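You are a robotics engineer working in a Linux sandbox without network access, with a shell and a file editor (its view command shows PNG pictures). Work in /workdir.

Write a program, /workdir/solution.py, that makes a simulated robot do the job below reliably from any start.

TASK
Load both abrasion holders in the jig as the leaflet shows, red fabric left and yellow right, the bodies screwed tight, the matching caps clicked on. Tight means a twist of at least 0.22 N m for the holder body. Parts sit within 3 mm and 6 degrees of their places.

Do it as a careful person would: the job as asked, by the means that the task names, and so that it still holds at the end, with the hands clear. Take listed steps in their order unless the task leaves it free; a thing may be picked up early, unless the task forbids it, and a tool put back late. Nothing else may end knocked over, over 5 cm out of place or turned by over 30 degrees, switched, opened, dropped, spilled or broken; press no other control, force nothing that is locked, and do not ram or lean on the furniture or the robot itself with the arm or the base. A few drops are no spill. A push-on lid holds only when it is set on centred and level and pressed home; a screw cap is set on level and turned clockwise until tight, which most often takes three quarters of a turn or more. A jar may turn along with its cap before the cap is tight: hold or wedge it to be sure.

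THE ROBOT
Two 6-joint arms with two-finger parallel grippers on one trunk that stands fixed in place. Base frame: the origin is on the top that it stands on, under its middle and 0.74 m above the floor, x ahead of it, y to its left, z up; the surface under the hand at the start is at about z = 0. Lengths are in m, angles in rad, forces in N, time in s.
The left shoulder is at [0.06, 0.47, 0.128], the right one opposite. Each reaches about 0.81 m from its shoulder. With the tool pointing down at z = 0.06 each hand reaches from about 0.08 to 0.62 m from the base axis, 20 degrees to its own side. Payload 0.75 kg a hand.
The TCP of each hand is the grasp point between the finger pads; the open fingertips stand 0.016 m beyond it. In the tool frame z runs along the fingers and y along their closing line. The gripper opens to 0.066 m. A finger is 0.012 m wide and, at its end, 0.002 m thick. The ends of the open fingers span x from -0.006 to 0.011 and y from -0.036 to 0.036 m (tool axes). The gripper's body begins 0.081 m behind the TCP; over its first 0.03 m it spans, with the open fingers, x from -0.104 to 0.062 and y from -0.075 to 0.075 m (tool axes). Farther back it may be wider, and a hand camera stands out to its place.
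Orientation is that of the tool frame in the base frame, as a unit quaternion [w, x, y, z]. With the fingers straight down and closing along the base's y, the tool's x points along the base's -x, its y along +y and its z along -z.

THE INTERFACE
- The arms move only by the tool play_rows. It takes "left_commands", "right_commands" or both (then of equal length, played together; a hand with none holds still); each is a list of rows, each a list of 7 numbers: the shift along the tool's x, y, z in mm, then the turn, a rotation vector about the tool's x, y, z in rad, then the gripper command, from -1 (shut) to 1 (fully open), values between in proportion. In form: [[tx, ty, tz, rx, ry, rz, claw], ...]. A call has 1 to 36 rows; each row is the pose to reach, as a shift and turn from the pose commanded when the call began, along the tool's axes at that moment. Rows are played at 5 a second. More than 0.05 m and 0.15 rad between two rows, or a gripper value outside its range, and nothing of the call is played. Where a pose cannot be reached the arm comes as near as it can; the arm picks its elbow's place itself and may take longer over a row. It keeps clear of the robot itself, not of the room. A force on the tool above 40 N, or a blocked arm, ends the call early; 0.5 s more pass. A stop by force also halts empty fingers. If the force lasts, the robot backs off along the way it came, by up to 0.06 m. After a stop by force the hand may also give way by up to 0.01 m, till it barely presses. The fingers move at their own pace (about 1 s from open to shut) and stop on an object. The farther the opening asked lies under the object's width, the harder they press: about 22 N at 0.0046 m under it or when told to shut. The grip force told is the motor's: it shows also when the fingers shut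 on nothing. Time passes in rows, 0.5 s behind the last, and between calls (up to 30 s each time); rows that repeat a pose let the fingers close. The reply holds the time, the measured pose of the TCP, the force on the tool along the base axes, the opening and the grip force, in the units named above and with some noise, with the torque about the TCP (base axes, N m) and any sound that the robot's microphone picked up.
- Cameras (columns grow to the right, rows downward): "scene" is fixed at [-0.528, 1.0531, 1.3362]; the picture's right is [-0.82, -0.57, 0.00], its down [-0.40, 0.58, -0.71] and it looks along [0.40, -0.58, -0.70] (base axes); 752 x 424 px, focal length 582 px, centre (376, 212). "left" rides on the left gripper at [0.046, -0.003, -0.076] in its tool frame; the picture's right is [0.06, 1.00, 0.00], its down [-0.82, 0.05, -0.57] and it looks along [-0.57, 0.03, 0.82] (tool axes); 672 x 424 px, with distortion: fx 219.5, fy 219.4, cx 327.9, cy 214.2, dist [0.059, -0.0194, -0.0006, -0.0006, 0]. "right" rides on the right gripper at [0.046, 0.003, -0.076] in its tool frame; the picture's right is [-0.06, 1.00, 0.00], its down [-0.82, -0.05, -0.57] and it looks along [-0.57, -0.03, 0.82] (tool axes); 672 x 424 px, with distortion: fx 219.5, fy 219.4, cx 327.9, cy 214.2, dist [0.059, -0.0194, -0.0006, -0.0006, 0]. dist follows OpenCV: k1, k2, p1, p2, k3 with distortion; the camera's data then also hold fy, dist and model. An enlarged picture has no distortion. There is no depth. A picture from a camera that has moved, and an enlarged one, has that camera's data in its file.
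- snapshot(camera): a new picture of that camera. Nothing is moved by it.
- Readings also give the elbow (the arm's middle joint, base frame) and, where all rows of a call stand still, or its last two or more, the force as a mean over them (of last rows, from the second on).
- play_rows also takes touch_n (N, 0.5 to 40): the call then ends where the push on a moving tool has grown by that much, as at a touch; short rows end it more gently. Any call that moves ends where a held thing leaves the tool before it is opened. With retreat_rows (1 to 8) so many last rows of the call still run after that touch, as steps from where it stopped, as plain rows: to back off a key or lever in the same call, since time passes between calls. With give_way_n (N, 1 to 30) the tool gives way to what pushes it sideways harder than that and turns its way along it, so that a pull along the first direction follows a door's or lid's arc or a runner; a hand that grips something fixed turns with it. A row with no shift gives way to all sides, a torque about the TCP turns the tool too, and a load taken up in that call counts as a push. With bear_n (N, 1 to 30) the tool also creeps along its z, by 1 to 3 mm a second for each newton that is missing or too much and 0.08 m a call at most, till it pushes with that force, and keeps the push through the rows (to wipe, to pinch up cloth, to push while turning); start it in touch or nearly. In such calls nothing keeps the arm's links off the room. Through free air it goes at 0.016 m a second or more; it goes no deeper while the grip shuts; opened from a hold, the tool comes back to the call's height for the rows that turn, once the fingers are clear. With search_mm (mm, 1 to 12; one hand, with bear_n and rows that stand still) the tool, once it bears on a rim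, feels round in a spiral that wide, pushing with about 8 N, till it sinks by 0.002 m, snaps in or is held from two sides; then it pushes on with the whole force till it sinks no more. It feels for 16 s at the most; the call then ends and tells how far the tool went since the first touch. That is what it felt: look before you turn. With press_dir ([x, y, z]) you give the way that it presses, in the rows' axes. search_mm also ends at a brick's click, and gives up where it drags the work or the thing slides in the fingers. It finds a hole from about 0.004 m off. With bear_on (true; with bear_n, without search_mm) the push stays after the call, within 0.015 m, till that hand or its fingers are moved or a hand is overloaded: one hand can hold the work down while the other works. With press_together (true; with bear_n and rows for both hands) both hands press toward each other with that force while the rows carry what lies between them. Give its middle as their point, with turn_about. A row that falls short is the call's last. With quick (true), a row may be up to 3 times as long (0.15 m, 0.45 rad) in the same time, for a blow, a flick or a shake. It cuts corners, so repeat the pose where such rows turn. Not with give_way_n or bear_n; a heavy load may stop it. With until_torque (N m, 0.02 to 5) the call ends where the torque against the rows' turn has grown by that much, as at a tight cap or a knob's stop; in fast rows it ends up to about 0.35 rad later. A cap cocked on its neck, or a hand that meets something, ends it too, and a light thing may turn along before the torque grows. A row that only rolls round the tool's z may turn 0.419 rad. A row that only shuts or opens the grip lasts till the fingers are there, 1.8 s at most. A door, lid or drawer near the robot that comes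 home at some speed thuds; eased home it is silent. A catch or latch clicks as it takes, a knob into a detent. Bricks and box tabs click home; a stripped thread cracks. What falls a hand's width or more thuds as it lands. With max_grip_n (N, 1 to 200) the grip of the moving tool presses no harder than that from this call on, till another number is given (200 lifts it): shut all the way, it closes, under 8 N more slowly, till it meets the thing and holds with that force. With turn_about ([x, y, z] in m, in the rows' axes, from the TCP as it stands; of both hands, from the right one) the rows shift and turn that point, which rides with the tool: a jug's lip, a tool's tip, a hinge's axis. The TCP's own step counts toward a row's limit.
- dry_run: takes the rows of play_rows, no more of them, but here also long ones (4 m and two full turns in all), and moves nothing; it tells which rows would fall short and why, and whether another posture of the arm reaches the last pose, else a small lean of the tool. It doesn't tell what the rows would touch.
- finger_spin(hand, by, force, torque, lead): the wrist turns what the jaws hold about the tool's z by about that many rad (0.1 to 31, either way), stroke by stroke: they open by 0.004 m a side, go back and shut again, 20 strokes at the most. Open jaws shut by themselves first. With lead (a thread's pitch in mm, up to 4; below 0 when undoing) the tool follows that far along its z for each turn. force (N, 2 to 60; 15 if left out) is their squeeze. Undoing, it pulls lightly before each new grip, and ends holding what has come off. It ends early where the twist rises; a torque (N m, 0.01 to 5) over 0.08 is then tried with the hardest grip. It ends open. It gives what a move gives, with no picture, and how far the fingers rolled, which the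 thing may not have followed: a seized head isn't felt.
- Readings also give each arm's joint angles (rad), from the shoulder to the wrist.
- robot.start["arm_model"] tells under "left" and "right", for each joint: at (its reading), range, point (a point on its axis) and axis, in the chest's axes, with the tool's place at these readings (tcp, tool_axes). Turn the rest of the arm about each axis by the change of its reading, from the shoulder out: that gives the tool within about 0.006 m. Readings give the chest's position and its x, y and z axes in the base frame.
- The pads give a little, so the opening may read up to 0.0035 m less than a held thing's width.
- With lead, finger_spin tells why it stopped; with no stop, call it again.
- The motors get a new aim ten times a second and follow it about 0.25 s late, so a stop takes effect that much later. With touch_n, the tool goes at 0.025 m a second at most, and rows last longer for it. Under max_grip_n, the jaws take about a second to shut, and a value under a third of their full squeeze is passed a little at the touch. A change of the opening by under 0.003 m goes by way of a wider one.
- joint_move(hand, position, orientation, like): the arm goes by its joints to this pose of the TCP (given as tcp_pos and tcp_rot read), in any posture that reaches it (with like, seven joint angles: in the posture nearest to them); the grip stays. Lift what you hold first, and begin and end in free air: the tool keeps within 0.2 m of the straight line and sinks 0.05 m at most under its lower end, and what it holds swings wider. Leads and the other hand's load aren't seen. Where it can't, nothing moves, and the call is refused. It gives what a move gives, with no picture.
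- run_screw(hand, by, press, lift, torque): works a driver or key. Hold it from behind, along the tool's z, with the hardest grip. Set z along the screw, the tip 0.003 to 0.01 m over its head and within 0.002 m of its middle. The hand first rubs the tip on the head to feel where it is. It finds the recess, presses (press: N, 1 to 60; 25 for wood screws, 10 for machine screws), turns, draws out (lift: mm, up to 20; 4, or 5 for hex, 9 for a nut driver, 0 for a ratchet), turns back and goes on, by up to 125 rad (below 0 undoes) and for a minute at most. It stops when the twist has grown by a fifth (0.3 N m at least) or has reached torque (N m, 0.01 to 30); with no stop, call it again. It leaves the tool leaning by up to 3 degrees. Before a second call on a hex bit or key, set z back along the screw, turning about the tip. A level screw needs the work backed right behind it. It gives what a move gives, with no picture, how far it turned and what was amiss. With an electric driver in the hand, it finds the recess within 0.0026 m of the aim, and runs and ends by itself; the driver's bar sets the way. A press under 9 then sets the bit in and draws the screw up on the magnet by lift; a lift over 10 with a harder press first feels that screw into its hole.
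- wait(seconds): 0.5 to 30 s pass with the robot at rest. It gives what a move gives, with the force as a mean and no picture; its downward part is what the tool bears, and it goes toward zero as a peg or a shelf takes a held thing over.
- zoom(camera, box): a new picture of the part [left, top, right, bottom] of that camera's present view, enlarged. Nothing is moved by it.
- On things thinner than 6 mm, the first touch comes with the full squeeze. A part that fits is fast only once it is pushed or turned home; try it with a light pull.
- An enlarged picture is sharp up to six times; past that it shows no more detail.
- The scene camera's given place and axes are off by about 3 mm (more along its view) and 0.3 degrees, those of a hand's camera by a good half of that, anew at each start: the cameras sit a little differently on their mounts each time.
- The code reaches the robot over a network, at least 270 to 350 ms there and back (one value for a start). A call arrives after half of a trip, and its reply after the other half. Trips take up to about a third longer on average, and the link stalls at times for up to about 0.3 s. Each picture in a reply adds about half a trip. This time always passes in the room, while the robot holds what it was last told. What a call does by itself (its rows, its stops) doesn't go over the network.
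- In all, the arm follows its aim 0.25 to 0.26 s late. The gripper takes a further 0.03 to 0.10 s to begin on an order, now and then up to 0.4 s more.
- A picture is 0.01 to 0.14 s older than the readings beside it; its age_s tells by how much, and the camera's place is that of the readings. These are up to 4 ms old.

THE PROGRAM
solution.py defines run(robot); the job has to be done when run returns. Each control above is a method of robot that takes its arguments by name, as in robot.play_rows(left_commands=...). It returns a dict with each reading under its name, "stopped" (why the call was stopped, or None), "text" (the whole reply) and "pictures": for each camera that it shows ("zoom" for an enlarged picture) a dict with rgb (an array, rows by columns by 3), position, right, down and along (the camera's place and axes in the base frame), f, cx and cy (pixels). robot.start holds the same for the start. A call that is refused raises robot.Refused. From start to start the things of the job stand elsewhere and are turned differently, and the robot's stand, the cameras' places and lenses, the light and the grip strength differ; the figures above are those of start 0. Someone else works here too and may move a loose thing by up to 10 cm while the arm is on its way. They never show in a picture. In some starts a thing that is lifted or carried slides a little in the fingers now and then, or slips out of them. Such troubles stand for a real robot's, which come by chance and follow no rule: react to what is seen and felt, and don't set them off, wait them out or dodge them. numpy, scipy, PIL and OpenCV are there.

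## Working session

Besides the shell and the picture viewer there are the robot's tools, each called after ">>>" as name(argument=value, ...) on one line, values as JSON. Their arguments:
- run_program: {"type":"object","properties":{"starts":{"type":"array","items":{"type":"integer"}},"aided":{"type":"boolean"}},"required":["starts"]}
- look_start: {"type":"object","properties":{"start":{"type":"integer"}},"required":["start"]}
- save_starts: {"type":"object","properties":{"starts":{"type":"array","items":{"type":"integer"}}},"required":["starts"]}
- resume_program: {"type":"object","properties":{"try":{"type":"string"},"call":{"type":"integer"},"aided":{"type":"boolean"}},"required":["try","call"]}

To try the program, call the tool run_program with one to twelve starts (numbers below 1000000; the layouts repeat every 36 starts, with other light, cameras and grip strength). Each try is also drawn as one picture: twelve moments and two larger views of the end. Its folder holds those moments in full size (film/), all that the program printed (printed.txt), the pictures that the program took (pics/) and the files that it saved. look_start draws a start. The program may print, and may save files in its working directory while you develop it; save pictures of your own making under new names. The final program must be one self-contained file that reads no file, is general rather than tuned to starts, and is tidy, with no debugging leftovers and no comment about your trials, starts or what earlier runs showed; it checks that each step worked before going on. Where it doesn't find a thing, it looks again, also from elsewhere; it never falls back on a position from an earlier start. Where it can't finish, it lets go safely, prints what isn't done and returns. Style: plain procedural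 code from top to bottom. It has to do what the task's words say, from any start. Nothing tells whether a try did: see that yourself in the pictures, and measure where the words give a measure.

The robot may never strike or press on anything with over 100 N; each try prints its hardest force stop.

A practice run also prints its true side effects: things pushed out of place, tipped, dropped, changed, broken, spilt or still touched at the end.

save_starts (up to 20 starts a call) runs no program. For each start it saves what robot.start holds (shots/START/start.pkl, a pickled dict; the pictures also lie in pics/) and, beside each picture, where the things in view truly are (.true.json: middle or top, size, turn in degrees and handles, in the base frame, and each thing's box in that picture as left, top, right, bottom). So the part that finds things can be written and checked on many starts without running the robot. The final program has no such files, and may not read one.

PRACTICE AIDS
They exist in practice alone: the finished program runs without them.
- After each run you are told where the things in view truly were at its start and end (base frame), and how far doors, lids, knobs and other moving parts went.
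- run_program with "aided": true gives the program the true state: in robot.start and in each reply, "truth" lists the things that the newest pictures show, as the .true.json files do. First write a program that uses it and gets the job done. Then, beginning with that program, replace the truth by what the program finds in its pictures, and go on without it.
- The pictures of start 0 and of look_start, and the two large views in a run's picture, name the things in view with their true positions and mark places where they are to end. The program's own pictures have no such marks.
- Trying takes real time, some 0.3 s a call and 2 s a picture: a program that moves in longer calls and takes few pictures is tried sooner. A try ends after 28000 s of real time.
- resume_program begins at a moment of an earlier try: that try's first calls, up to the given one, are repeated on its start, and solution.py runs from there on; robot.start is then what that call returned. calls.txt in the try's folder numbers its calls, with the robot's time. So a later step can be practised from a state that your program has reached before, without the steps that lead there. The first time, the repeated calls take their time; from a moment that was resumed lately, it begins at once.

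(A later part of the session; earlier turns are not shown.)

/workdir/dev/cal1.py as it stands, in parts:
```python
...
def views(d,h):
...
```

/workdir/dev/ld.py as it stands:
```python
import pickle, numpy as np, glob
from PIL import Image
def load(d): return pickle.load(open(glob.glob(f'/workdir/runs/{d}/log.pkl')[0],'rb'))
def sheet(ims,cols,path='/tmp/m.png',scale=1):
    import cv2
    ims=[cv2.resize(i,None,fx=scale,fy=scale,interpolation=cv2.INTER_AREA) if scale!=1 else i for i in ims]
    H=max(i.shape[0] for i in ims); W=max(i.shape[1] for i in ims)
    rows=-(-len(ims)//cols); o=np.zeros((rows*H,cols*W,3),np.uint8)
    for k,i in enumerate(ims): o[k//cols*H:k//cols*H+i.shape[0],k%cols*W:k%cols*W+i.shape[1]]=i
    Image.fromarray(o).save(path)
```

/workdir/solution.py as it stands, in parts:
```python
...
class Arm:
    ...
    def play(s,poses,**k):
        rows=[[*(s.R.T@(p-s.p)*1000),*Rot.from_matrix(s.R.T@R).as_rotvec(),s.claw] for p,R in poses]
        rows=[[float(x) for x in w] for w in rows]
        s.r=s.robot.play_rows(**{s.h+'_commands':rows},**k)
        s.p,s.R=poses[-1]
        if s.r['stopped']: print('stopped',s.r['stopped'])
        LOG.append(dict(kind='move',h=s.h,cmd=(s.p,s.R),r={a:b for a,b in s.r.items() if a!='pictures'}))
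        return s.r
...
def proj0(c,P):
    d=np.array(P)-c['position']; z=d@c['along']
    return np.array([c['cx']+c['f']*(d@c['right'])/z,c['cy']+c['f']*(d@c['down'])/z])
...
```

```bash
cd /workdir
cat > dev/p1.py <<'EOF'
"""Load two abrasion holders in the jig, in the order of the leaflet.

Each arm first calibrates its joint offsets by looking at the jig. All parts are then found,
gripped, measured in the fingers, set in and checked with the hand cameras.
Lengths are in metres; poses are true poses of the TCP unless they are called "read".
"""
from types import SimpleNamespace

import cv2
import numpy as np
from scipy.spatial.transform import Rotation
import pickle, time  #dbg
LOG = []  #dbg
TEXT = []  #dbg
def note(*a): TEXT.append(' '.join(str(np.round(x, 2)) if isinstance(x, (np.ndarray, float, np.floating)) else str(x) for x in a))  #dbg
def dump(robot): pickle.dump(dict(log=LOG, start={k: v for k, v in robot.start.items() if k != 'pictures'}), open('log.pkl', 'wb')); open('notes.txt', 'w').write('\n'.join(TEXT) + '\n')  #dbg

UP = np.array([0.0, 0.0, 1.0])
JOINTS = [0, 1, 3, 4, 5, 6]     # the joints of the arm model that move
TIP = 0.016                     # fingertips beyond the TCP
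OPEN = 0.066                    # widest opening
REACH = 0.594                   # farthest that the wrist is sent from the shoulder
# Calibration: joint offsets, shoulder and elbow flex, shift of the base, turn of the camera mount,
# shift of the camera mount. These are the spreads expected of them.
CALIBRATION_SPREAD = np.array([0.06, 0.02, 0.02, 0.08, 0.05, 0.05, 0.02, 0.01, 0.03, 0.03, 0.002,
                               0.003, 0.003, 0.003, 0.0005, 0.0005, 0.0005])
# Joint offsets from which a pose is approached, so that friction always holds the joints back alike.
RUN_UP = np.array([0.008, -0.02, -0.035, 0.02, 0.045, 0.02])


class Trouble(Exception):
    """A step did not work."""


# ---------------------------------------------------------------- kinematics

def turn(vector):
    return cv2.Rodrigues(np.asarray(vector, float))[0]


def turn_vector(matrix):
    return Rotation.from_matrix(matrix).as_rotvec()


def unit(v):
    return v / (np.linalg.norm(v, axis=-1, keepdims=True) + 1e-12)


def wrap(angle, period=2 * np.pi):
    return (angle + period / 2) % period - period / 2


def downward(yaw):
    """Tool axes with the fingers straight down and the camera looking toward the heading yaw."""
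    return turn(UP * yaw) @ np.diag([-1.0, 1.0, -1.0])


def heading(R):
    return np.arctan2(-R[0, 1], R[1, 1])


def forward(hand, q):
    """Pose of the TCP, Jacobian and joint places for joint angles q."""
    R, t = np.eye(3), np.zeros(3)
    axes, points = np.zeros((6, 3)), np.zeros((6, 3))
    for i in range(6):
        axes[i], points[i] = R @ hand.axes[i], R @ hand.points[i] + t
        R = R @ turn(hand.axes[i] * (q[i] - hand.zero[i]))
        t = points[i] - R @ hand.points[i]
    p = R @ hand.tcp + t
    return p, R @ hand.tool, np.vstack([np.cross(axes, p - points).T, axes.T]), points


def inverse(hand, p, R, q):
    for _ in range(40):
        at, axes, jacobian, _ = forward(hand, q)
        error = np.r_[p - at, turn_vector(R @ axes.T)]
        if np.abs(error).max() < 1e-5:
            return q
        step = np.linalg.solve(jacobian.T @ jacobian + 1e-6 * np.eye(6), jacobian.T @ error)
        q = q + step * min(1.0, 0.3 / np.abs(step).max())
    raise Trouble("a pose is out of reach")


def levers(hand, q):
    """How far the wrist stands out from the shoulder and from the elbow."""
    points = forward(hand, q)[3]
    return np.linalg.norm((points[4] - points[1])[:2]), np.linalg.norm((points[4] - points[2])[:2])


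def joint_errors(hand, q):
    shoulder, elbow = levers(hand, q)
    errors = hand.calibration[:6].copy()
    errors[1:3] += hand.calibration[6:8] * [shoulder - 0.45, elbow - 0.28]
    return errors


def true_pose(hand, q):
    p, R = forward(hand, q + joint_errors(hand, q))[:2]
    return p + hand.calibration[8:11] + hand.trim, R


def joints_for(hand, p, R, near):
    """Read joint angles at which the tool truly has this pose."""
    q = inverse(hand, p - hand.calibration[8:11] - hand.trim, R, near)
    return q - joint_errors(hand, q)


def in_reach(hand, p, R, margin=0.0):
    wrist = p - R[:, 2] * hand.wrist_length - hand.calibration[8:11] - hand.points[1]
    return np.linalg.norm(wrist) < REACH - margin and np.linalg.norm(wrist[:2]) > 0.09


def bearing(hand, p):
    return np.arctan2(p[1] - hand.points[1][1], p[0] - hand.points[1][0])


# ---------------------------------------------------------------- moving

def new_hand(robot, name):
    model = robot.start["arm_model"][name]
    chest = np.array(robot.start["chest position"])
    hand = SimpleNamespace(
        robot=robot, name=name, side=1 if name == "left" else -1,
        zero=np.array(model["at"])[JOINTS], axes=unit(np.array(model["axis"])[JOINTS]),
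        points=np.array(model["point"])[JOINTS] + chest, tcp=np.array(model["tcp"]) + chest,
        tool=Rotation.from_matrix(np.array(model["tool_axes"]).T).as_matrix(),
        calibration=np.zeros(len(CALIBRATION_SPREAD)), trim=np.zeros(3), views=[],
        lag=np.zeros(6), lifting=False, opening=OPEN, load=None)
    hand.wrist_length = np.linalg.norm(hand.tcp - hand.points[4])
    take_reading(hand, robot.start)
    hand.command = hand.q.copy()
    hand.aim = hand.q.copy()
    seen = robot.start["pictures"][name]
    p, R = forward(hand, hand.q)[:2]
    hand.mount = R.T @ (seen["position"] - p)
    hand.mount_axes = R.T @ picture_axes(seen)
    hand.mount_shift = np.zeros(3)
    return hand


def picture_axes(picture):
    return Rotation.from_matrix(np.array([picture["right"], picture["down"], picture["along"]]).T).as_matrix()


def take_reading(hand, reply):
    w, x, y, z = reply[hand.name + "_tcp_rot"]
    hand.q = inverse(hand, np.array(reply[hand.name + "_tcp_pos"]), Rotation.from_quat([x, y, z, w]).as_matrix(),
                     np.array(reply[hand.name + "_joint angles"])[JOINTS])
    hand.width = reply[hand.name + "_grip_width"]
    hand.reply = reply


def pose(hand):
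    return true_pose(hand, hand.q)


def rows_for(hand, commands):
    p0, R0 = forward(hand, hand.command)[:2]
    claw = float(np.clip(2 * hand.opening / OPEN - 1, -1, 1))
    poses = [forward(hand, q)[:2] for q in commands]
    return [[*(R0.T @ (p - p0) * 1000).tolist(), *turn_vector(R0.T @ R).tolist(), claw] for p, R in poses]


def play(hand, commands, **options):
    """Play joint commands as rows. Returns why the call was stopped, or None."""
    for first in range(0, len(commands), 36):
        part = commands[first:first + 36]
        reply = hand.robot.play_rows(**{hand.name + "_commands": rows_for(hand, part)}, **options)
        take_reading(hand, reply)
        hand.command = part[-1]
        LOG.append(dict(kind='move', h=hand.name, cmd=part[-1], q=hand.q, pose=pose(hand), r=reply, n=len(part)))  #dbg
        extra = [l for l in reply['text'].split('\n') if not l.startswith(('t:', 'left', 'right', 'chest', 'truth'))]  #dbg
        if extra: note('   reply', len(LOG), reply['t'], extra)  #dbg
        if reply["stopped"]:
            hand.command, hand.aim, hand.lifting = hand.q.copy(), hand.q.copy(), False
            return reply["stopped"]
    return None


def commands_for(hand, aims):
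    """Commands that take the joints through aims despite their friction, in rows of allowed length."""
    commands, last = [], hand.command
    for aim in aims:
        if abs(aim[1] - hand.aim[1]) > 0.002:
            hand.lifting = aim[1] < hand.aim[1]
        hand.aim = aim
        command = aim - hand.lag
        if hand.lifting:
            command[1] -= 0.008 + 0.065 * levers(hand, aim)[0]
        (p0, R0), (p1, R1) = forward(hand, last)[:2], forward(hand, command)[:2]
        steps = int(max(np.linalg.norm(p1 - p0) / 0.047, np.linalg.norm(turn_vector(R0.T @ R1)) / 0.146)) + 1
        commands += [last + (command - last) * (i + 1) / steps for i in range(steps)]
        last = command
    return commands


def line(p0, R0, p1, R1, step):
    """Poses along a straight move, without its beginning. The heading never wraps round."""
    roll = heading(R1) - heading(R0)
    rest = turn_vector(R1 @ R0.T @ turn(-UP * roll))
    count = int(max(np.linalg.norm(p1 - p0) / step, (abs(roll) + np.linalg.norm(rest)) / 0.135)) + 1
    return [(p0 + (p1 - p0) * s, turn(rest * s) @ turn(UP * roll * s) @ R0) for s in np.arange(1, count + 1) / count]


def aims_for(hand, poses):
    aims = [hand.aim]
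    for p, R in poses:
        aims.append(joints_for(hand, p, R, aims[-1]))
    return aims[1:]


def aimed_pose(hand):
    return true_pose(hand, hand.aim)


def move(hand, p, R, step=0.03, rest=1, **options):
    """Move the tool in a straight line."""
    aims = aims_for(hand, line(*aimed_pose(hand), p, R, step))
    return play(hand, commands_for(hand, aims + aims[-1:] * rest), **options)


def run_in(hand, goal):
    """Aims that reach the joint angles goal from a little above and aside."""
    run_up = RUN_UP * [1, 1, 1, 1, 1, 1]
    return [goal + run_up * share for share in (1, 1, 0.65, 0.35, 0.12, 0, 0)]


def settle(hand, p, R, across, height=0.001, tries=6):
    """Approach a pose again and again, learning the joints' lag, until the tool rests there."""
    for attempt in range(tries):
        goal = joints_for(hand, p, R, hand.aim)
        aims = run_in(hand, goal)
        if play(hand, commands_for(hand, aims)):
            raise Trouble("the arm was stopped")
        error = pose(hand)[0] - p
        note('   settle', attempt, error * 1000, (hand.q - goal) * 1000, hand.lag * 1000)  #dbg
        slack = 1 + 0.15 * attempt
        if np.linalg.norm(error[:2]) < across * slack and abs(error[2]) < height * slack \
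                and np.linalg.norm(turn_vector(pose(hand)[1] @ R.T)) < 0.012 * slack:
            return True
        miss = hand.q - goal
        hand.lag = hand.lag + miss * (1.0 if np.linalg.norm(error) > 0.002 else 0.5)
    return False


def set_opening(hand, opening, **options):
    hand.opening = opening
    return play(hand, [hand.command] * 2, **options)
EOF
cat > dev/p2a.py <<'EOF'


# ---------------------------------------------------------------- pictures

def camera_pose(hand, q):
    p, R = true_pose(hand, q)
    return (p + R @ (hand.mount + hand.mount_shift + hand.calibration[14:17]),
            R @ turn(hand.calibration[11:14]) @ hand.mount_axes)


def look(hand, box=None):
    """A new picture of the hand's camera, or an enlarged part of it, with the camera's true pose."""
    if box is None:
        picture = hand.robot.snapshot(camera=hand.name)["pictures"][hand.name]
    else:
        picture = hand.robot.zoom(camera=hand.name, box=box)["pictures"]["zoom"]
    R = picture_axes(picture) @ hand.mount_axes.T
    hand.q = inverse(hand, picture["position"] - R @ hand.mount, R, hand.q)
    view = SimpleNamespace(rgb=picture["rgb"].astype(np.float32), q=hand.q, width=hand.width,
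                           focus=np.array([picture["f"], picture.get("fy", picture["f"])]),
                           centre=np.array([picture["cx"], picture["cy"]]), dist=picture.get("dist", np.zeros(5)))
    view.p, view.R = camera_pose(hand, view.q)
    view.tool = pose(hand)
    LOG.append(dict(kind='pic', h=hand.name, view=dict(vars(view), rgb=picture['rgb']), cal=hand.calibration.copy(), hand={k: v for k, v in vars(hand).items() if k not in ('robot', 'views', 'reply')}, t=hand.reply['t']))  #dbg
    view.index = len(LOG) - 1  #dbg
    return view


def project(view, points):
    local = (points - view.p) @ view.R
    depth = np.maximum(local[..., 2], 1e-3)
    x, y = local[..., 0] / depth, local[..., 1] / depth
    k1, k2, p1, p2 = view.dist[:4]
    r2 = np.minimum(x * x + y * y, 3.6)
    radial = 1 + k1 * r2 + k2 * r2 * r2
    return view.centre + view.focus * np.stack([x * radial + 2 * p1 * x * y + p2 * (r2 + 2 * x * x),
                                                y * radial + p1 * (r2 + 2 * y * y) + 2 * p2 * x * y], -1)


def sample(image, pixels, outside=0.0):
    """Image values at a two-dimensional array of pixel places."""
    return cv2.remap(image, (pixels - 0.5).astype(np.float32), None, cv2.INTER_LINEAR,
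                     borderMode=cv2.BORDER_CONSTANT, borderValue=(outside,) * 3)


def blueness(view):
    return view.rgb[..., 2] - 0.5 * (view.rgb[..., 0] + view.rgb[..., 1])


def finger_mask(view):
    dark = (view.rgb.max(2) < 85) & (np.arange(424)[:, None] > 150)
    return cv2.dilate(cv2.morphologyEx(dark.astype(np.float32), cv2.MORPH_OPEN, np.ones((13, 13))), np.ones((9, 9)))


# ---------------------------------------------------------------- the jig as a calibration target

POCKET = 0.05                   # each pocket from the middle of the jig
PLATE_TOP = 0.008


def hexagon(apothem, yaw=0.0):
    angles = yaw + np.pi / 6 + np.arange(6) * np.pi / 3
    return np.c_[np.cos(angles), np.sin(angles)] * apothem / np.cos(np.pi / 6)


def rectangle(x0, x1, half_width):
    return np.array([[x0, -half_width], [x1, -half_width], [x1, half_width], [x0, half_width]])


def prism_outline(corners, low, high, eye, hollow=False, spacing=0.004):
    """Points, tangents and outward normals of a prism's outline as seen from eye."""
    points, tangents, normals = [], [], []
    for a, b in zip(corners, np.roll(corners, -1, 0)):
        along = unit(b - a)
        normal = np.array([along[1], -along[0]]) * (-1 if hollow else 1)
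        z = low if (eye[:2] - a) @ normal > 0 else high
        count = max(3, int(np.linalg.norm(b - a) / spacing))
        for s in (np.arange(count) + 0.8) / (count + 0.6):
            points.append([*(a + (b - a) * s), z])
            tangents.append([*along, 0])
            normals.append([*normal, 0])
    return np.array(points), np.array(tangents), np.array(normals)


def jig_edges(jig, eye):
    """Edges of the jig's blue: points, tangents and normals that lead out of the blue."""
    eye = eye - jig
    outlines = [prism_outline(rectangle(-0.05, 0.0397, 0.0947), 0.002, 0.0066, eye)]
    dark = [prism_outline(rectangle(-0.048, -0.0388, 0.05), PLATE_TOP, PLATE_TOP, eye)]
    for y in (POCKET, -POCKET):
        dark.append(prism_outline(hexagon(0.03035) + [0, y], PLATE_TOP, 0.0123, eye))
        dark.append(prism_outline(hexagon(0.0258) + [0, y], PLATE_TOP, 0.01115, eye, hollow=True))
    outlines += [(points, tangents, -normals) for points, tangents, normals in dark]
    points, tangents, normals = (np.concatenate(column) for column in zip(*outlines))
    return points + jig, tangents, normals


def edge_profiles(view, image, points, tangents, normals, width):
    """Steps of the image across edges, within width pixels: pixels, normals, offsets and steps."""
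    pixels = project(view, points)
    along = unit(project(view, points + tangents * 1e-4) - pixels)
    across = np.c_[along[:, 1], -along[:, 0]]
    across *= np.where(((project(view, points + normals * 1e-4) - pixels) * across).sum(1) < 0, -1, 1)[:, None]
    offsets = np.arange(-width - 1.5, width + 1.6, 0.5)
    places = pixels[:, None] + across[:, None] * offsets[None, :, None]
    values = sum(sample(image, places + along[:, None] * k) for k in (-1, 0, 1)) / 3
    return pixels, across, offsets[2:-2], values[:, :-4] - values[:, 4:]


def peaks(offsets, strength, preference=1.0):
    """Offset and height of the best peak in each row of strength."""
    inner = strength[:, 1:-1]
    is_peak = (inner >= strength[:, :-2]) & (inner >= strength[:, 2:])
    best = (np.where(is_peak, strength[:, 1:-1], 0) * preference).argmax(1) + 1
    rows = np.arange(len(best))
    before, at, after = strength[rows, best - 1], strength[rows, best], strength[rows, best + 1]
    shift = np.clip(0.25 * (before - after) / np.minimum(before - 2 * at + after, -1e-6), -0.25, 0.25)
    return offsets[best] + shift, np.where(is_peak[rows, best - 1], at, 0)


def robust_fit(residuals, spread, start, scale, rounds=4):
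    """Minimise outlier-proof residuals (pixels) under a prior of this spread about zero."""
    x = start.copy()
    steps = np.minimum(spread, 1e-3) * 0.01
    for _ in range(rounds):
        r = residuals(x)
        slope = np.stack([(residuals(x + np.eye(len(x))[i] * steps[i]) - r) / steps[i] for i in range(len(x))], 1)
        weights = 1 / (1 + (r / scale) ** 2) / max(scale, 0.6) ** 2
        information = slope.T @ (slope * weights[:, None])
        x = x - np.linalg.solve(information + np.diag(spread ** -2.0), slope.T @ (weights * r) + x / spread ** 2)
    return x, residuals(x), information


def shifted(view, x):
    return SimpleNamespace(**dict(vars(view), p=view.p + x[:3], R=turn(x[3:]) @ view.R))


def in_picture(view, pixels, border=4):
    height, width = view.rgb.shape[:2]
    return (pixels > border).all(-1) & (pixels < [width - border, height - border]).all(-1)


def fit_jig(view, jig, widths, spread, start=np.zeros(6)):
    """The camera's pose that makes the jig's edges fit, and how well that is known; None if they do not."""
    blue, hidden = blueness(view), finger_mask(view)
    x = start
    for width in widths:
        moved = shifted(view, x)
        points, tangents, normals = jig_edges(jig, moved.p)
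        pixels, across, offsets, steps = edge_profiles(moved, blue, points, tangents, normals, width)
        offset, strength = peaks(offsets, steps)
        free = in_picture(view, pixels) & (sample(hidden, pixels[None])[0] < 0.1)
        good = free & (strength > 0.25 * np.percentile(blue, 99.7))
        if good.sum() < 40:
            return None
        found = (pixels + across * offset[:, None])[good]
        x, r, information = robust_fit(lambda x: ((project(shifted(view, x), points[good]) - found) * across[good]).sum(1),
                                       spread, x, max(0.35, width / 5))
    share = (np.abs(r) < 0.7).sum() / free.sum()
    note('   jig fit', view.index, x[:3] * 1000, np.degrees(x[3:]), good.sum(), share, np.median(np.abs(r)))  #dbg
    if share < 0.55:
        return None
    moved = shifted(view, x)
    return SimpleNamespace(q=view.q, p=moved.p, R=moved.R, information=information)


def rough_jig_fit(view, jig):
    """Fit the jig in a picture whose pose may be some degrees and centimetres off."""
    blue = np.clip(blueness(view) / 60, -0.3, 1) * (1 - finger_mask(view))
    inside = jig + [[x, y, PLATE_TOP] for x in np.linspace(-0.046, 0.035, 7) for y in np.linspace(-0.09, 0.09, 13)]
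    around = jig + np.array([[x, y, 0] for x in (-0.058, 0.048) for y in np.linspace(-0.1, 0.1, 20)]
                            + [[x, y, 0] for y in (-0.103, 0.103) for x in np.linspace(-0.05, 0.04, 10)])

    def score(x):
        moved = shifted(view, x)
        return (sample(blue, project(moved, inside)[None]).mean()
                - np.maximum(sample(blue, project(moved, around)[None]), 0).mean())

    slides = np.arange(-0.06, 0.061, 0.01)
    x = max((np.array([a, b, 0, 0, 0, 0.0]) for a in slides for b in slides), key=score)
    for size in (2, 2, 1, 1, 1, 0.5, 0.5):
        for axis, step in enumerate((0.003, 0.003, 0.005, 0.02, 0.02, 0.02)):
            change = np.eye(6)[axis] * step * size
            if axis >= 3:
                change[:3] = np.cross(change[3:], view.p + x[:3] - jig)
            x = max((x + change * k for k in (0, -1, 1, -2, 2)), key=score)
    return fit_jig(view, jig, (8, 8, 5, 3, 2, 2), np.array([0.05] * 3 + [0.1] * 3), x)


def recalibrate(hand):
    """Fit the arm's calibration to all its views of the jig."""
    for _ in range(4):
        matrix = np.diag(CALIBRATION_SPREAD ** -2.0)
        vector = -matrix @ hand.calibration
        for seen in hand.views:
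            tcp, tool, jacobian, _ = forward(hand, seen.q + joint_errors(hand, seen.q))
            p, R = camera_pose(hand, seen.q)
            slope = np.zeros((6, len(vector)))
            slope[:3, :6] = jacobian[:3] + np.cross(jacobian[3:].T, tool @ hand.mount).T
            slope[3:, :6] = jacobian[3:]
            slope[:, 6:8] = slope[:, 1:3] * (np.array(levers(hand, seen.q)) - [0.45, 0.28])
            slope[:3, 8:11], slope[3:, 11:14], slope[:3, 14:17] = np.eye(3), tool, tool
            miss = np.r_[seen.p - p + hand.trim, turn_vector(seen.R @ R.T)]
            weight = np.linalg.inv(np.linalg.inv(seen.information) + np.diag([0.0002] * 3 + [0.001] * 3) ** 2)
            weight = weight / np.sqrt(1 + miss @ weight @ miss / 30)
            matrix += slope.T @ weight @ slope
            vector += slope.T @ weight @ miss
        hand.calibration = hand.calibration + np.linalg.solve(matrix, vector)
    note('   cal', hand.name, hand.calibration * 1000)  #dbg


def ground_map(view, image, z, area, cell):
    """The picture drawn on the level z; rows run along x and columns along y."""
    x, y = np.meshgrid(np.arange(area[0], area[1], cell), np.arange(area[2], area[3], cell), indexing="ij")
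    return sample(image, project(view, np.stack([x, y, np.full_like(x, z)], -1)))


def spot_jig(view):
    """Middle of a blue patch of the jig's size, or None."""
    area, cell = (0.05, 0.55, -0.35, 0.35), 0.003
    blue = ground_map(view, (blueness(view) > 35).astype(np.float32), PLATE_TOP, area, cell)
    score = 2 * cv2.boxFilter(blue, -1, (61, 29), normalize=False) - cv2.boxFilter(blue, -1, (81, 49), normalize=False)
    row, column = np.unravel_index(score.argmax(), score.shape)
    if score[row, column] < 0.45 * 61 * 29:
        return None
    return np.array([area[0] + row * cell + 0.005, area[2] + column * cell, 0.0])
EOF
cat > dev/e3.py <<'EOF'
def park(h): move(h, np.array([0.30,0.45*h.side,0.24]), downward(0), 0.04)
def run(robot):
    H=[new_hand(robot,n) for n in('left','right')]
    for h in H: park(h)
    jig=None
    try:
      for h in H:
        s=h.side
        if jig is None:
            move(h,np.array([0.27,0.1*s,0.22]),downward(0),0.04); v=look(h); jig=spot_jig(v); note('jig',jig*1000)
        LOG.append(dict(kind='jig',jig=jig))
        for k,(x,y,z,yaw) in enumerate(((0,0.09,0.15,0),(0,0.07,0.07,0),(0,0.05,0.07,-1.4),(-0.02,0.14,0.12,-1.3),(0.0,0.12,0.22,0.3))):
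            move(h,jig+[x,y*s,z],downward(yaw*s),0.04,rest=2); v=look(h)
            f=rough_jig_fit(v,jig) if k<2 else fit_jig(v,jig,(8,5,3,2),np.array([.01]*3+[.03]*3))
            if f: h.views.append(f); recalibrate(h)
        for w in (0.052,0.038,0.018,0.0):
            set_opening(h,w); look(h)
        LOG.append(dict(kind='survey'))
        for x in (0.14,0.30,0.45):
            move(h,np.array([x,0.26*s,0.27]),downward(0),0.04,rest=2); look(h)
        h.opening=OPEN
        park(h)
    finally: dump(robot)
EOF
cat dev/p1.py dev/p2a.py dev/e3.py > solution.py
```

```text
(no output)
```

>>> run_program(starts=[1,3,8,11,12,17])

```text
start 1: the program ran to its end; ended at 78 s after 54 calls; force stops 0; side effects: none; picture: runs/007_start1/film.png
truly, at the start (base frame, m): ring nut middle [0.309, 0.294, 0.007], turned 82.0 degrees; red fabric disc middle [0.364, -0.018, 0.016], turned 92.0 degrees; foam disc middle [0.362, 0.225, 0.021], turned 90.0 degrees; steel insert middle [0.305, 0.445, 0.009], turned -112.0 degrees; spindle middle [0.362, 0.086, 0.051], turned 90.0 degrees; loading weight middle [0.065, 0.246, 0.012], turned -34.0 degrees; ring nut middle [0.31, -0.111, 0.007], turned -103.0 degrees; yellow fabric disc middle [0.362, 0.152, 0.02], turned 90.0 degrees; foam disc middle [0.361, -0.084, 0.015], turned 81.0 degrees; steel insert middle [0.139, -0.302, 0.009], turned -108.0 degrees; spindle middle [0.362, 0.034, 0.051], turned 90.0 degrees; loading weight middle [0.2, -0.217, 0.012], turned 87.0 degrees; holder body middle [0.501, 0.28, 0.021], turned 180.0 degrees; red marker cap middle [0.313, -0.023, 0.008], turned 6.0 degrees; holder body middle [0.136, 0.025, 0.021], turned 63.0 degrees; yellow marker cap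 middle [0.204, 0.275, 0.008], turned -129.0 degrees
truly, at the end (base frame, m): ring nut middle [0.309, 0.294, 0.007], turned 82.0 degrees; red fabric disc middle [0.364, -0.018, 0.016], turned 92.0 degrees; foam disc middle [0.362, 0.225, 0.021], turned 90.0 degrees; steel insert middle [0.305, 0.445, 0.009], turned -112.0 degrees; spindle middle [0.362, 0.086, 0.051], turned 90.0 degrees; loading weight middle [0.065, 0.246, 0.012], turned -34.0 degrees; ring nut middle [0.31, -0.111, 0.007], turned -103.0 degrees; yellow fabric disc middle [0.362, 0.152, 0.02], turned 90.0 degrees; foam disc middle [0.361, -0.084, 0.015], turned 81.0 degrees; steel insert middle [0.139, -0.302, 0.009], turned -108.0 degrees; spindle middle [0.362, 0.034, 0.051], turned 90.0 degrees; loading weight middle [0.2, -0.217, 0.012], turned 87.0 degrees; holder body middle [0.501, 0.28, 0.021], turned 180.0 degrees; red marker cap middle [0.313, -0.023, 0.008], turned 6.0 degrees; holder body middle [0.136, 0.025, 0.021], turned 63.0 degrees; yellow marker cap middle [0.204, 0.275, 0.008], turned -129.0 degrees

start 3: the program ran to its end; ended at 80 s after 54 calls; force stops 0; side effects: none; picture: runs/007_start3/film.png
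truly, at the start (base frame, m): ring nut middle [0.189, 0.137, 0.007], turned -108.0 degrees; red fabric disc middle [0.364, -0.112, 0.014], turned 91.0 degrees; foam disc middle [0.362, 0.125, 0.021], turned 90.0 degrees; steel insert middle [0.306, 0.3, 0.009], turned 20.0 degrees; spindle middle [0.362, -0.014, 0.051], turned 90.0 degrees; loading weight middle [0.148, -0.063, 0.012], turned -12.0 degrees; ring nut middle [0.05, -0.114, 0.007], turned 60.0 degrees; yellow fabric disc middle [0.362, 0.055, 0.02], turned 90.0 degrees; foam disc middle [0.363, -0.206, 0.021], turned 90.0 degrees; steel insert middle [0.299, -0.266, 0.009], turned -154.0 degrees; spindle middle [0.362, -0.066, 0.051], turned 90.0 degrees; loading weight middle [0.414, -0.325, 0.012], turned 107.0 degrees; holder body middle [0.11, 0.239, 0.021], turned -146.0 degrees; red marker cap middle [0.141, -0.322, 0.008], turned -161.0 degrees; holder body middle [0.29, -0.468, 0.021], turned 160.0 degrees; yellow marker cap middle [0.272, 0.242, 0.008], turned 141.0 degrees
truly, at the end (base frame, m): ring nut middle [0.189, 0.137, 0.007], turned -108.0 degrees; red fabric disc middle [0.364, -0.112, 0.014], turned 91.0 degrees; foam disc middle [0.362, 0.125, 0.021], turned 90.0 degrees; steel insert middle [0.306, 0.3, 0.009], turned 20.0 degrees; spindle middle [0.362, -0.014, 0.051], turned 90.0 degrees; loading weight middle [0.148, -0.063, 0.012], turned -12.0 degrees; ring nut middle [0.05, -0.114, 0.007], turned 60.0 degrees; yellow fabric disc middle [0.362, 0.055, 0.02], turned 90.0 degrees; foam disc middle [0.363, -0.206, 0.021], turned 90.0 degrees; steel insert middle [0.299, -0.266, 0.009], turned -154.0 degrees; spindle middle [0.362, -0.066, 0.051], turned 90.0 degrees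; loading weight middle [0.414, -0.325, 0.012], turned 107.0 degrees; holder body middle [0.11, 0.239, 0.021], turned -146.0 degrees; red marker cap middle [0.141, -0.322, 0.008], turned -161.0 degrees; holder body middle [0.29, -0.468, 0.021], turned 160.0 degrees; yellow marker cap middle [0.272, 0.242, 0.008], turned 141.0 degrees

start 8: the program ran to its end; ended at 81 s after 54 calls; force stops 0; side effects: none; picture: runs/007_start8/film.png
truly, at the start (base frame, m): ring nut middle [0.071, 0.177, 0.007], turned 140.0 degrees; red fabric disc middle [0.36, -0.138, 0.02], turned 87.0 degrees; foam disc middle [0.366, 0.133, 0.021], turned 90.0 degrees; steel insert middle [0.273, 0.199, 0.009], turned 32.0 degrees; spindle middle [0.362, -0.014, 0.051], turned 90.0 degrees; loading weight middle [0.147, 0.011, 0.012], turned -163.0 degrees; ring nut middle [0.132, -0.21, 0.007], turned 138.0 degrees; yellow fabric disc middle [0.361, 0.065, 0.02], turned 93.0 degrees; foam disc middle [0.362, -0.205, 0.021], turned 90.0 degrees; steel insert middle [0.04, -0.255, 0.009], turned -39.0 degrees; spindle middle [0.362, -0.066, 0.051], turned 90.0 degrees; loading weight middle [0.225, -0.376, 0.012], turned 1.0 degrees; holder body middle [0.049, 0.319, 0.021], turned 111.0 degrees; red marker cap middle [0.234, -0.319, 0.008], turned 149.0 degrees; holder body middle [0.346, -0.319, 0.021], turned 15.0 degrees; yellow marker cap middle [0.448, 0.153, 0.008], turned -57.0 degrees
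truly, at the end (base frame, m): ring nut middle [0.071, 0.177, 0.007], turned 140.0 degrees; red fabric disc middle [0.36, -0.138, 0.02], turned 87.0 degrees; foam disc middle [0.366, 0.133, 0.021], turned 90.0 degrees; steel insert middle [0.273, 0.199, 0.009], turned 32.0 degrees; spindle middle [0.362, -0.014, 0.051], turned 90.0 degrees; loading weight middle [0.147, 0.011, 0.012], turned -163.0 degrees; ring nut middle [0.132, -0.21, 0.007], turned 138.0 degrees; yellow fabric disc middle [0.361, 0.065, 0.02], turned 93.0 degrees; foam disc middle [0.362, -0.205, 0.021], turned 90.0 degrees; steel insert middle [0.04, -0.255, 0.009], turned -39.0 degrees; spindle middle [0.362, -0.066, 0.051], turned 90.0 degrees; loading weight middle [0.225, -0.376, 0.012], turned 1.0 degrees; holder body middle [0.049, 0.319, 0.021], turned 111.0 degrees; red marker cap middle [0.234, -0.319, 0.008], turned 149.0 degrees; holder body middle [0.346, -0.319, 0.021], turned 15.0 degrees; yellow marker cap middle [0.448, 0.153, 0.008], turned -57.0 degrees

start 11: the program ran to its end; ended at 78 s after 54 calls; force stops 0; side effects: none; picture: runs/007_start11/film.png
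truly, at the start (base frame, m): ring nut middle [0.175, -0.123, 0.007], turned -82.0 degrees; red fabric disc middle [0.36, -0.138, 0.02], turned 89.0 degrees; foam disc middle [0.362, 0.126, 0.021], turned 89.0 degrees; steel insert middle [0.255, 0.181, 0.009], turned -92.0 degrees; spindle middle [0.362, -0.014, 0.051], turned 90.0 degrees; loading weight middle [0.128, 0.035, 0.012], turned -46.0 degrees; ring nut middle [0.192, -0.471, 0.007], turned 144.0 degrees; yellow fabric disc middle [0.363, 0.041, 0.018], turned 85.0 degrees; foam disc middle [0.36, -0.194, 0.021], turned 94.0 degrees; steel insert middle [0.177, -0.31, 0.009], turned -155.0 degrees; spindle middle [0.362, -0.066, 0.051], turned 90.0 degrees; loading weight middle [0.413, -0.462, 0.012], turned -136.0 degrees; holder body middle [0.184, 0.142, 0.021], turned -100.0 degrees; red marker cap middle [0.486, -0.298, 0.008], turned -25.0 degrees; holder body middle [0.138, -0.227, 0.021], turned -100.0 degrees; yellow marker cap middle [0.491, 0.221, 0.008], turned -27.0 degrees
truly, at the end (base frame, m): ring nut middle [0.175, -0.123, 0.007], turned -82.0 degrees; red fabric disc middle [0.36, -0.138, 0.02], turned 89.0 degrees; foam disc middle [0.362, 0.126, 0.021], turned 89.0 degrees; spindle middle [0.362, -0.014, 0.051], turned 90.0 degrees; loading weight middle [0.128, 0.035, 0.012], turned -46.0 degrees; ring nut middle [0.192, -0.471, 0.007], turned 144.0 degrees; yellow fabric disc middle [0.363, 0.041, 0.018], turned 85.0 degrees; foam disc middle [0.36, -0.194, 0.021], turned 94.0 degrees; steel insert middle [0.177, -0.31, 0.009], turned -155.0 degrees; spindle middle [0.362, -0.066, 0.051], turned 90.0 degrees; loading weight middle [0.413, -0.462, 0.012], turned -136.0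 degrees; holder body middle [0.184, 0.142, 0.021], turned -100.0 degrees; holder body middle [0.138, -0.227, 0.021], turned -100.0 degrees; yellow marker cap middle [0.491, 0.221, 0.008], turned -27.0 degrees

start 12: the program ran to its end; ended at 79 s after 54 calls; force stops 0; side effects: none; picture: runs/007_start12/film.png
truly, at the start (base frame, m): ring nut middle [0.168, 0.129, 0.007], turned -173.0 degrees; red fabric disc middle [0.361, -0.122, 0.018], turned 84.0 degrees; foam disc middle [0.367, 0.131, 0.021], turned 89.0 degrees; steel insert middle [0.258, 0.117, 0.009], turned -75.0 degrees; spindle middle [0.362, -0.014, 0.051], turned 90.0 degrees; loading weight middle [0.198, 0.349, 0.012], turned -126.0 degrees; ring nut middle [0.096, -0.297, 0.007], turned 8.0 degrees; yellow fabric disc middle [0.362, 0.055, 0.02], turned 90.0 degrees; foam disc middle [0.361, -0.206, 0.021], turned 86.0 degrees; steel insert middle [0.229, -0.297, 0.009], turned -61.0 degrees; spindle middle [0.362, -0.066, 0.051], turned 90.0 degrees; loading weight middle [0.134, -0.083, 0.012], turned -106.0 degrees; holder body middle [0.445, 0.146, 0.021], turned -162.0 degrees; red marker cap middle [0.42, -0.192, 0.008], turned -2.0 degrees; holder body middle [0.137, -0.164, 0.021], turned 71.0 degrees; yellow marker cap middle [0.315, 0.019, 0.008], turned 85.0 degrees
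truly, at the end (base frame, m): ring nut middle [0.168, 0.129, 0.007], turned -173.0 degrees; red fabric disc middle [0.361, -0.122, 0.018], turned 84.0 degrees; foam disc middle [0.367, 0.131, 0.021], turned 89.0 degrees; steel insert middle [0.258, 0.117, 0.009], turned -75.0 degrees; spindle middle [0.362, -0.014, 0.051], turned 90.0 degrees; loading weight middle [0.198, 0.349, 0.012], turned -126.0 degrees; ring nut middle [0.096, -0.297, 0.007], turned 8.0 degrees; yellow fabric disc middle [0.362, 0.055, 0.02], turned 90.0 degrees; foam disc middle [0.361, -0.206, 0.021], turned 86.0 degrees; steel insert middle [0.229, -0.297, 0.009], turned -61.0 degrees; spindle middle [0.362, -0.066, 0.051], turned 90.0 degrees; loading weight middle [0.134, -0.083, 0.012], turned -106.0 degrees; holder body middle [0.445, 0.146, 0.021], turned -162.0 degrees; red marker cap middle [0.42, -0.192, 0.008], turned -2.0 degrees; holder body middle [0.137, -0.164, 0.021], turned 71.0 degrees; yellow marker cap middle [0.315, 0.019, 0.008], turned 85.0 degrees

start 17: the program ran to its end; ended at 82 s after 54 calls; force stops 0; side effects: none; picture: runs/007_start17/film.png
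truly, at the start (base frame, m): ring nut middle [0.272, 0.125, 0.007], turned 9.0 degrees; red fabric disc middle [0.365, -0.122, 0.018], turned 94.0 degrees; foam disc middle [0.362, 0.125, 0.021], turned 90.0 degrees; steel insert middle [0.475, 0.294, 0.009], turned -96.0 degrees; spindle middle [0.362, -0.014, 0.051], turned 90.0 degrees; loading weight middle [0.173, 0.176, 0.012], turned -155.0 degrees; ring nut middle [0.063, -0.214, 0.007], turned 49.0 degrees; yellow fabric disc middle [0.359, 0.062, 0.02], turned 88.0 degrees; foam disc middle [0.366, -0.207, 0.021], turned 88.0 degrees; steel insert middle [0.431, -0.065, 0.009], turned 7.0 degrees; spindle middle [0.362, -0.066, 0.051], turned 90.0 degrees; loading weight middle [0.395, -0.299, 0.012], turned 150.0 degrees; holder body middle [0.199, 0.427, 0.021], turned -25.0 degrees; red marker cap middle [0.221, -0.283, 0.008], turned -33.0 degrees; holder body middle [0.201, -0.47, 0.021], turned 160.0 degrees; yellow marker cap middle [0.158, 0.08, 0.008], turned -168.0 degrees
truly, at the end (base frame, m): ring nut middle [0.272, 0.125, 0.007], turned 9.0 degrees; red fabric disc middle [0.365, -0.122, 0.018], turned 94.0 degrees; foam disc middle [0.362, 0.125, 0.021], turned 90.0 degrees; steel insert middle [0.475, 0.294, 0.009], turned -96.0 degrees; spindle middle [0.362, -0.014, 0.051], turned 90.0 degrees; loading weight middle [0.173, 0.176, 0.012], turned -155.0 degrees; ring nut middle [0.063, -0.214, 0.007], turned 49.0 degrees; yellow fabric disc middle [0.359, 0.062, 0.02], turned 88.0 degrees; foam disc middle [0.366, -0.207, 0.021], turned 88.0 degrees; steel insert middle [0.431, -0.065, 0.009], turned 7.0 degrees; spindle middle [0.362, -0.066, 0.051], turned 90.0 degrees; loading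 weight middle [0.395, -0.299, 0.012], turned 150.0 degrees; holder body middle [0.199, 0.427, 0.021], turned -25.0 degrees; red marker cap middle [0.221, -0.283, 0.008], turned -33.0 degrees; holder body middle [0.201, -0.47, 0.021], turned 160.0 degrees; yellow marker cap middle [0.158, 0.08, 0.008], turned -168.0 degrees
```

```bash
cd /workdir; cat runs/007_start1/notes.txt | tr -s ' ' | cut -c1-200; grep -h -v cal runs/007_start{3,8,11}/notes.txt | tr -s ' '| cut -c1-200
```

```text
jig [271. 61. 0.]
 jig fit 6 [12.32 2.82 0.07] [-0.56 1.93 1.84] 350 0.93 0.12
 cal left [-1.987e+01 2.620e+00 1.800e+00 3.425e+01 5.850e+00 4.340e+00
 -1.800e-01 1.000e-02 9.700e+00 1.760e+00 -3.000e-02 1.000e-02
 7.000e-02 -2.000e-02 -0.000e+00 0.000e+00 0.000e+00]
 jig fit 8 [-0.98 -0.64 0.45] [ 0.1 -0.18 0.03] 294 0.88 0.11
 cal left [-6.530e+00 -6.900e-01 2.970e+00 3.145e+01 7.600e+00 1.898e+01
 -2.220e+00 1.010e+00 1.343e+01 3.270e+00 -4.900e-01 -3.400e-01
 -1.500e-01 -5.000e-02 -3.000e-02 -1.000e-02 2.000e-02]
 jig fit 10 [ 0.52 -0.39 -0.09] [-0.08 0.13 -0. ] 310 0.89 0.15
 cal left [-8.200e+00 -2.300e-01 2.550e+00 3.273e+01 7.940e+00 1.634e+01
 -1.930e+00 1.240e+00 1.289e+01 2.750e+00 -5.000e-01 -5.600e-01
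 -1.220e+00 -5.100e-01 -1.300e-01 2.700e-01 1.000e-02]
 jig fit 12 [0.47 0.66 0.04] [-0.09 0.14 -0.05] 333 0.86 0.13
 cal left [-6.290e+00 -1.960e+00 3.580e+00 3.309e+01 9.470e+00 1.807e+01
 6.050e+00 1.810e+00 1.396e+01 2.780e+00 -1.080e+00 -2.800e-01
 -1.750e+00 -4.400e-01 -1.000e-02 2.200e-01 4.000e-02]
 jig fit 14 [2.96 0.19 0.41] [-0. 0.57 -0.05] 295 0.98 0.1
 cal left [-5. -2.27 4.08 33.7 9.49 19.07 4.78 2.43 14.6 2.99 -1.05 -0.52
 -1.93 -0.38 -0.04 0.18 0.04]
 jig fit 33 [11.98 -3.61 1.53] [1.89 3.11 1.16] 363 0.98 0.12
 cal right [-8.800e-01 2.180e+00 6.300e-01 6.329e+01 -7.870e+00 -2.549e+01
 8.000e-02 0.000e+00 1.803e+01 -6.840e+00 -7.000e-02 -8.000e-02
 1.000e-01 -9.000e-02 -1.000e-02 -0.000e+00 0.000e+00]
 jig fit 35 [0.5 0.88 0.6 ] [-0.18 -0.04 -0.04] 314 0.89 0.22
 cal right [-1.831e+01 -1.780e+00 2.990e+00 6.231e+01 -3.510e+00 -4.215e+01
 -5.100e+00 5.100e-01 1.078e+01 -1.560e+00 -9.300e-01 -1.000e-01
 1.300e-01 -1.400e-01 -2.000e-02 -1.000e-02 5.000e-02]
 jig fit 37 [-2.14 0.77 0.37] [-0.21 0.09 0.01] 331 0.95 0.19
 cal right [ -2.68 -1.16 0.32 60.81 2.08 -25.48 -3.08 0.25 16.79 -4.79
 -1.23 -3.65 -0.4 -0.87 -0.93 0.41 0.08]
 jig fit 39 [-1.1 0.34 0.3 ] [-0.04 0.01 0.03] 364 0.9 0.1
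 cal right [-1.533e+01 -6.600e-01 1.120e+00 6.051e+01 1.180e+00 -3.794e+01
 -2.330e+00 4.500e-01 1.078e+01 -2.370e+00 -7.800e-01 -3.960e+00
 -7.900e-01 -1.120e+00 -1.020e+00 5.300e-01 3.000e-02]
 jig fit 41 [ 0.82 -1. -0.5 ] [ 0.2 0.13 -0.02] 293 1.0 0.09
 cal right [-1.481e+01 -1.280e+00 1.200e+00 6.022e+01 1.380e+00 -3.731e+01
 -2.010e+00 5.300e-01 1.096e+01 -2.450e+00 -1.060e+00 -4.110e+00
 -5.900e-01 -1.120e+00 -1.060e+00 5.300e-01 5.000e-02]
jig [265. -62. 0.]
 jig fit 6 [ 9.84 -15.53 3.36] [3.48 1.41 1.33] 365 0.97 0.12
 -1.300e-01 0.000e+00 8.240e+00 -2.479e+01 3.500e-01 -2.500e-01
 7.000e-02 -3.000e-02 -0.000e+00 -1.000e-02 -2.000e-02]
 jig fit 8 [-0.83 -0.21 0.44] [ 0.06 0.02 -0.11] 331 0.87 0.23
 9.400e-01 3.300e-01 1.751e+01 -2.123e+01 6.300e-01 3.100e-01
 1.790e+00 -5.000e-02 -2.000e-02 -4.000e-02 -5.000e-02]
 jig fit 10 [ 2.07 1.29 -0.1 ] [-0.2 0.25 -0.03] 321 0.95 0.19
 -2.650e+00 7.500e-01 1.450e+01 -2.362e+01 7.200e-01 -7.700e-01
 6.200e-01 -2.000e-01 1.000e+00 1.000e-02 -5.000e-02]
 jig fit 12 [1.56 0.51 0.2 ] [-0.16 0.18 -0.05] 372 0.95 0.13
 7.870e+00 8.100e-01 1.910e+01 -2.170e+01 5.900e-01 -1.090e+00
 1.700e-01 -4.100e-01 1.140e+00 1.100e-01 -4.000e-02]
 jig fit 14 [2.08 0.07 0.37] [0.03 0.31 0.15] 284 1.0 0.09
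 7.370e+00 1.030e+00 1.938e+01 -2.145e+01 4.800e-01 -4.500e-01
 -1.000e-01 -4.600e-01 1.120e+00 1.300e-01 -3.000e-02]
 jig fit 33 [ 10.56 -26.89 -0.53] [-0.99 2.27 -1.72] 365 0.98 0.11
 -2.100e-01 1.000e-02 7.170e+00 -2.121e+01 1.000e-02 4.000e-02
 9.000e-02 1.000e-02 -0.000e+00 -1.000e-02 -0.000e+00]
 jig fit 35 [-1.22 0.38 0.41] [-0.1 -0.09 -0.03] 306 0.9 0.18
 -8.000e-02 5.000e-02 1.200e+01 -2.378e+01 -2.300e-01 3.100e-01
 -2.900e-01 5.000e-02 -2.000e-02 0.000e+00 1.000e-02]
 jig fit 37 [-0.06 0.62 0.19] [-0. 0.26 0.06] 328 0.93 0.16
 -1.070e+00 1.700e-01 1.317e+01 -2.398e+01 -5.500e-01 -1.130e+00
 -1.790e+00 1.700e-01 -4.200e-01 -9.000e-02 3.000e-02]
 jig fit 39 [ 0.37 -0.02 -0.5 ] [0.04 0.2 0. ] 367 0.91 0.11
 -0.7 -1.98 -2.26 0.25 -0.42 -0.14 0.04]
 jig fit 41 [ 0.97 0.17 -0.22] [ 0.03 0.11 -0.01] 289 1.0 0.09
 -4.990e+00 -1.200e-01 1.321e+01 -2.286e+01 -6.000e-02 -2.290e+00
 -2.370e+00 2.800e-01 -4.200e-01 -1.600e-01 2.000e-02]
jig [256. -47. 0.]
 jig fit 6 [-1.93 -6.43 -2.16] [ 1.72 -0.88 0.28] 364 0.99 0.11
 4.000e-02 1.000e-02 -3.570e+00 -9.320e+00 3.000e-02 -8.000e-02
 -2.000e-02 -3.000e-02 0.000e+00 -0.000e+00 -0.000e+00]
 jig fit 8 [-0.91 -0.87 0.04] [ 0.08 -0.1 -0.02] 320 0.9 0.2
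 -1.03 -0.06 0.23 -0.1 -0. -0. 0.09]
 jig fit 10 [-0. -0.32 -0.03] [-0.11 0.31 -0.05] 333 0.96 0.16
 -9.500e-01 5.100e-01 8.070e+00 -4.420e+00 -1.200e+00 9.000e-01
 -2.200e+00 -1.300e-01 -2.600e-01 2.000e-02 1.000e-01]
 jig fit 12 [-1.39 -0.01 0.31] [-0.02 0.08 -0.03] 372 0.92 0.11
 -1.27 1.8 -3.02 0.21 -0.36 -0.14 0.1 ]
 jig fit 14 [1.43 0.46 0.1 ] [-0. 0.25 0.06] 290 1.0 0.09
 -1.74 1.99 -3.26 0.2 -0.39 -0.14 0.12]
 jig fit 33 [-8.53 -8.11 -3.01] [-1.76 -1.81 0.79] 365 0.98 0.13
 -1.300e-01 1.000e-02 -1.041e+01 -5.110e+00 -5.000e-02 5.000e-02
 -5.000e-02 1.000e-02 0.000e+00 -0.000e+00 0.000e+00]
 jig fit 35 [-0.12 -0.86 -0.13] [ 0.02 -0.18 -0.14] 320 0.9 0.15
 1.68 0.79 -1.55 -0.06 -0. -0. -0.12]
 jig fit 37 [4.51 0.14 0.22] [-0.32 -0.15 0.01] 330 0.95 0.13
 1.98 2.84 4.81 2.37 1.19 -1.44 -0.13]
 jig fit 39 [ 4.78 -1.12 0.66] [0.04 0.32 0.06] 322 0.84 0.11
 1.82 5.12 5.61 2.97 1.72 -1.7 -0.18]
 jig fit 41 [-0.7 1.06 0.42] [-0.01 0.04 0.19] 318 0.96 0.08
 2.45 6.2 6.47 2.83 1.77 -1.61 -0.18]
jig [283. -23. 0.]
 jig fit 6 [21.79 21.94 2.33] [-2.81 2.6 -2.89] 374 1.0 0.11
 0.000e+00 -0.000e+00 2.968e+01 2.675e+01 -1.100e-01 1.600e-01
 1.100e-01 1.800e-01 -1.000e-02 1.000e-02 1.000e-02]
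 jig fit 8 [ 0.52 -1.32 0.59] [ 0.2 -0.11 -0.01] 310 0.89 0.2
 -1.910e+00 3.700e-01 1.985e+01 2.003e+01 -9.600e-01 3.400e-01
 1.700e-01 2.400e-01 1.000e-02 2.000e-02 3.000e-02]
 jig fit 10 [-2.03 -0.3 -0.24] [-0.23 0.15 0. ] 339 0.97 0.14
 -2. 1.1 -3.76 0.99 -0.8 -0.41 0.08]
 jig fit 12 [-1.22 0.46 -0.08] [-0.1 0. -0.01] 372 0.9 0.1
 7.720e+00 9.100e-01 2.082e+01 2.032e+01 -1.700e+00 1.490e+00
 -4.760e+00 1.440e+00 -8.100e-01 -6.600e-01 2.000e-02]
 jig fit 14 [1.73 0.19 0.21] [-0.02 0.27 0.03] 283 1.0 0.09
 8.280e+00 9.400e-01 2.122e+01 2.042e+01 -1.760e+00 1.910e+00
 -4.940e+00 1.420e+00 -8.300e-01 -6.500e-01 4.000e-02]
 jig fit 33 [22.36 16.42 -1.89] [-0.83 0.56 0.28] 359 0.98 0.12
 -1.500e-01 0.000e+00 2.184e+01 1.830e+01 -0.000e+00 5.000e-02
 5.000e-02 -4.000e-02 -1.000e-02 1.000e-02 0.000e+00]
 jig fit 35 [-0.3 0.35 -0.02] [-0.08 -0.11 -0.03] 307 0.88 0.13
 -0.02 0.32 -0.59 -0.06 -0. 0. 0. ]
 jig fit 37 [ 0.27 -1.39 0.09] [-0.13 0.09 0.07] 312 0.9 0.15
 -1.290e+00 -7.700e-01 2.055e+01 1.902e+01 1.700e-01 -1.250e+00
 6.600e-01 -7.800e-01 7.000e-01 4.900e-01 -1.000e-02]
 jig fit 39 [ 1.09 -0.66 0.08] [0.04 0.17 0.03] 319 0.83 0.11
 0.38 -0.7 0.83 0.46 0.03]
 jig fit 41 [0.87 0.14 0.31] [-0.02 0.22 0.06] 310 0.95 0.09
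 2.450e+00 -4.100e-01 2.372e+01 1.760e+01 -5.000e-01 -1.070e+00
 5.200e-01 -7.600e-01 8.200e-01 5.000e-01 2.000e-02]
```

```bash
cd /workdir/dev
sed -i 's/^import pickle, time  #dbg/import pickle, time  #dbg\nnp.set_printoptions(suppress=True, linewidth=250)  #dbg/' p1.py
python3 -c "
from ld import *
L=load('007_start12')['log']
P=[e for e in L if e['kind']=='pic' and e['h']=='left']
print([e['view']['width'] for e in P])
sheet([e['view']['rgb'] for e in P[-6:]],2)
"
```

```text
[0.0661, 0.0661, 0.0661, 0.0661, 0.0661, 0.0661, 0.052, 0.038, 0.0181, 0.0001, 0.0001, 0.0001, 0.0001]
```

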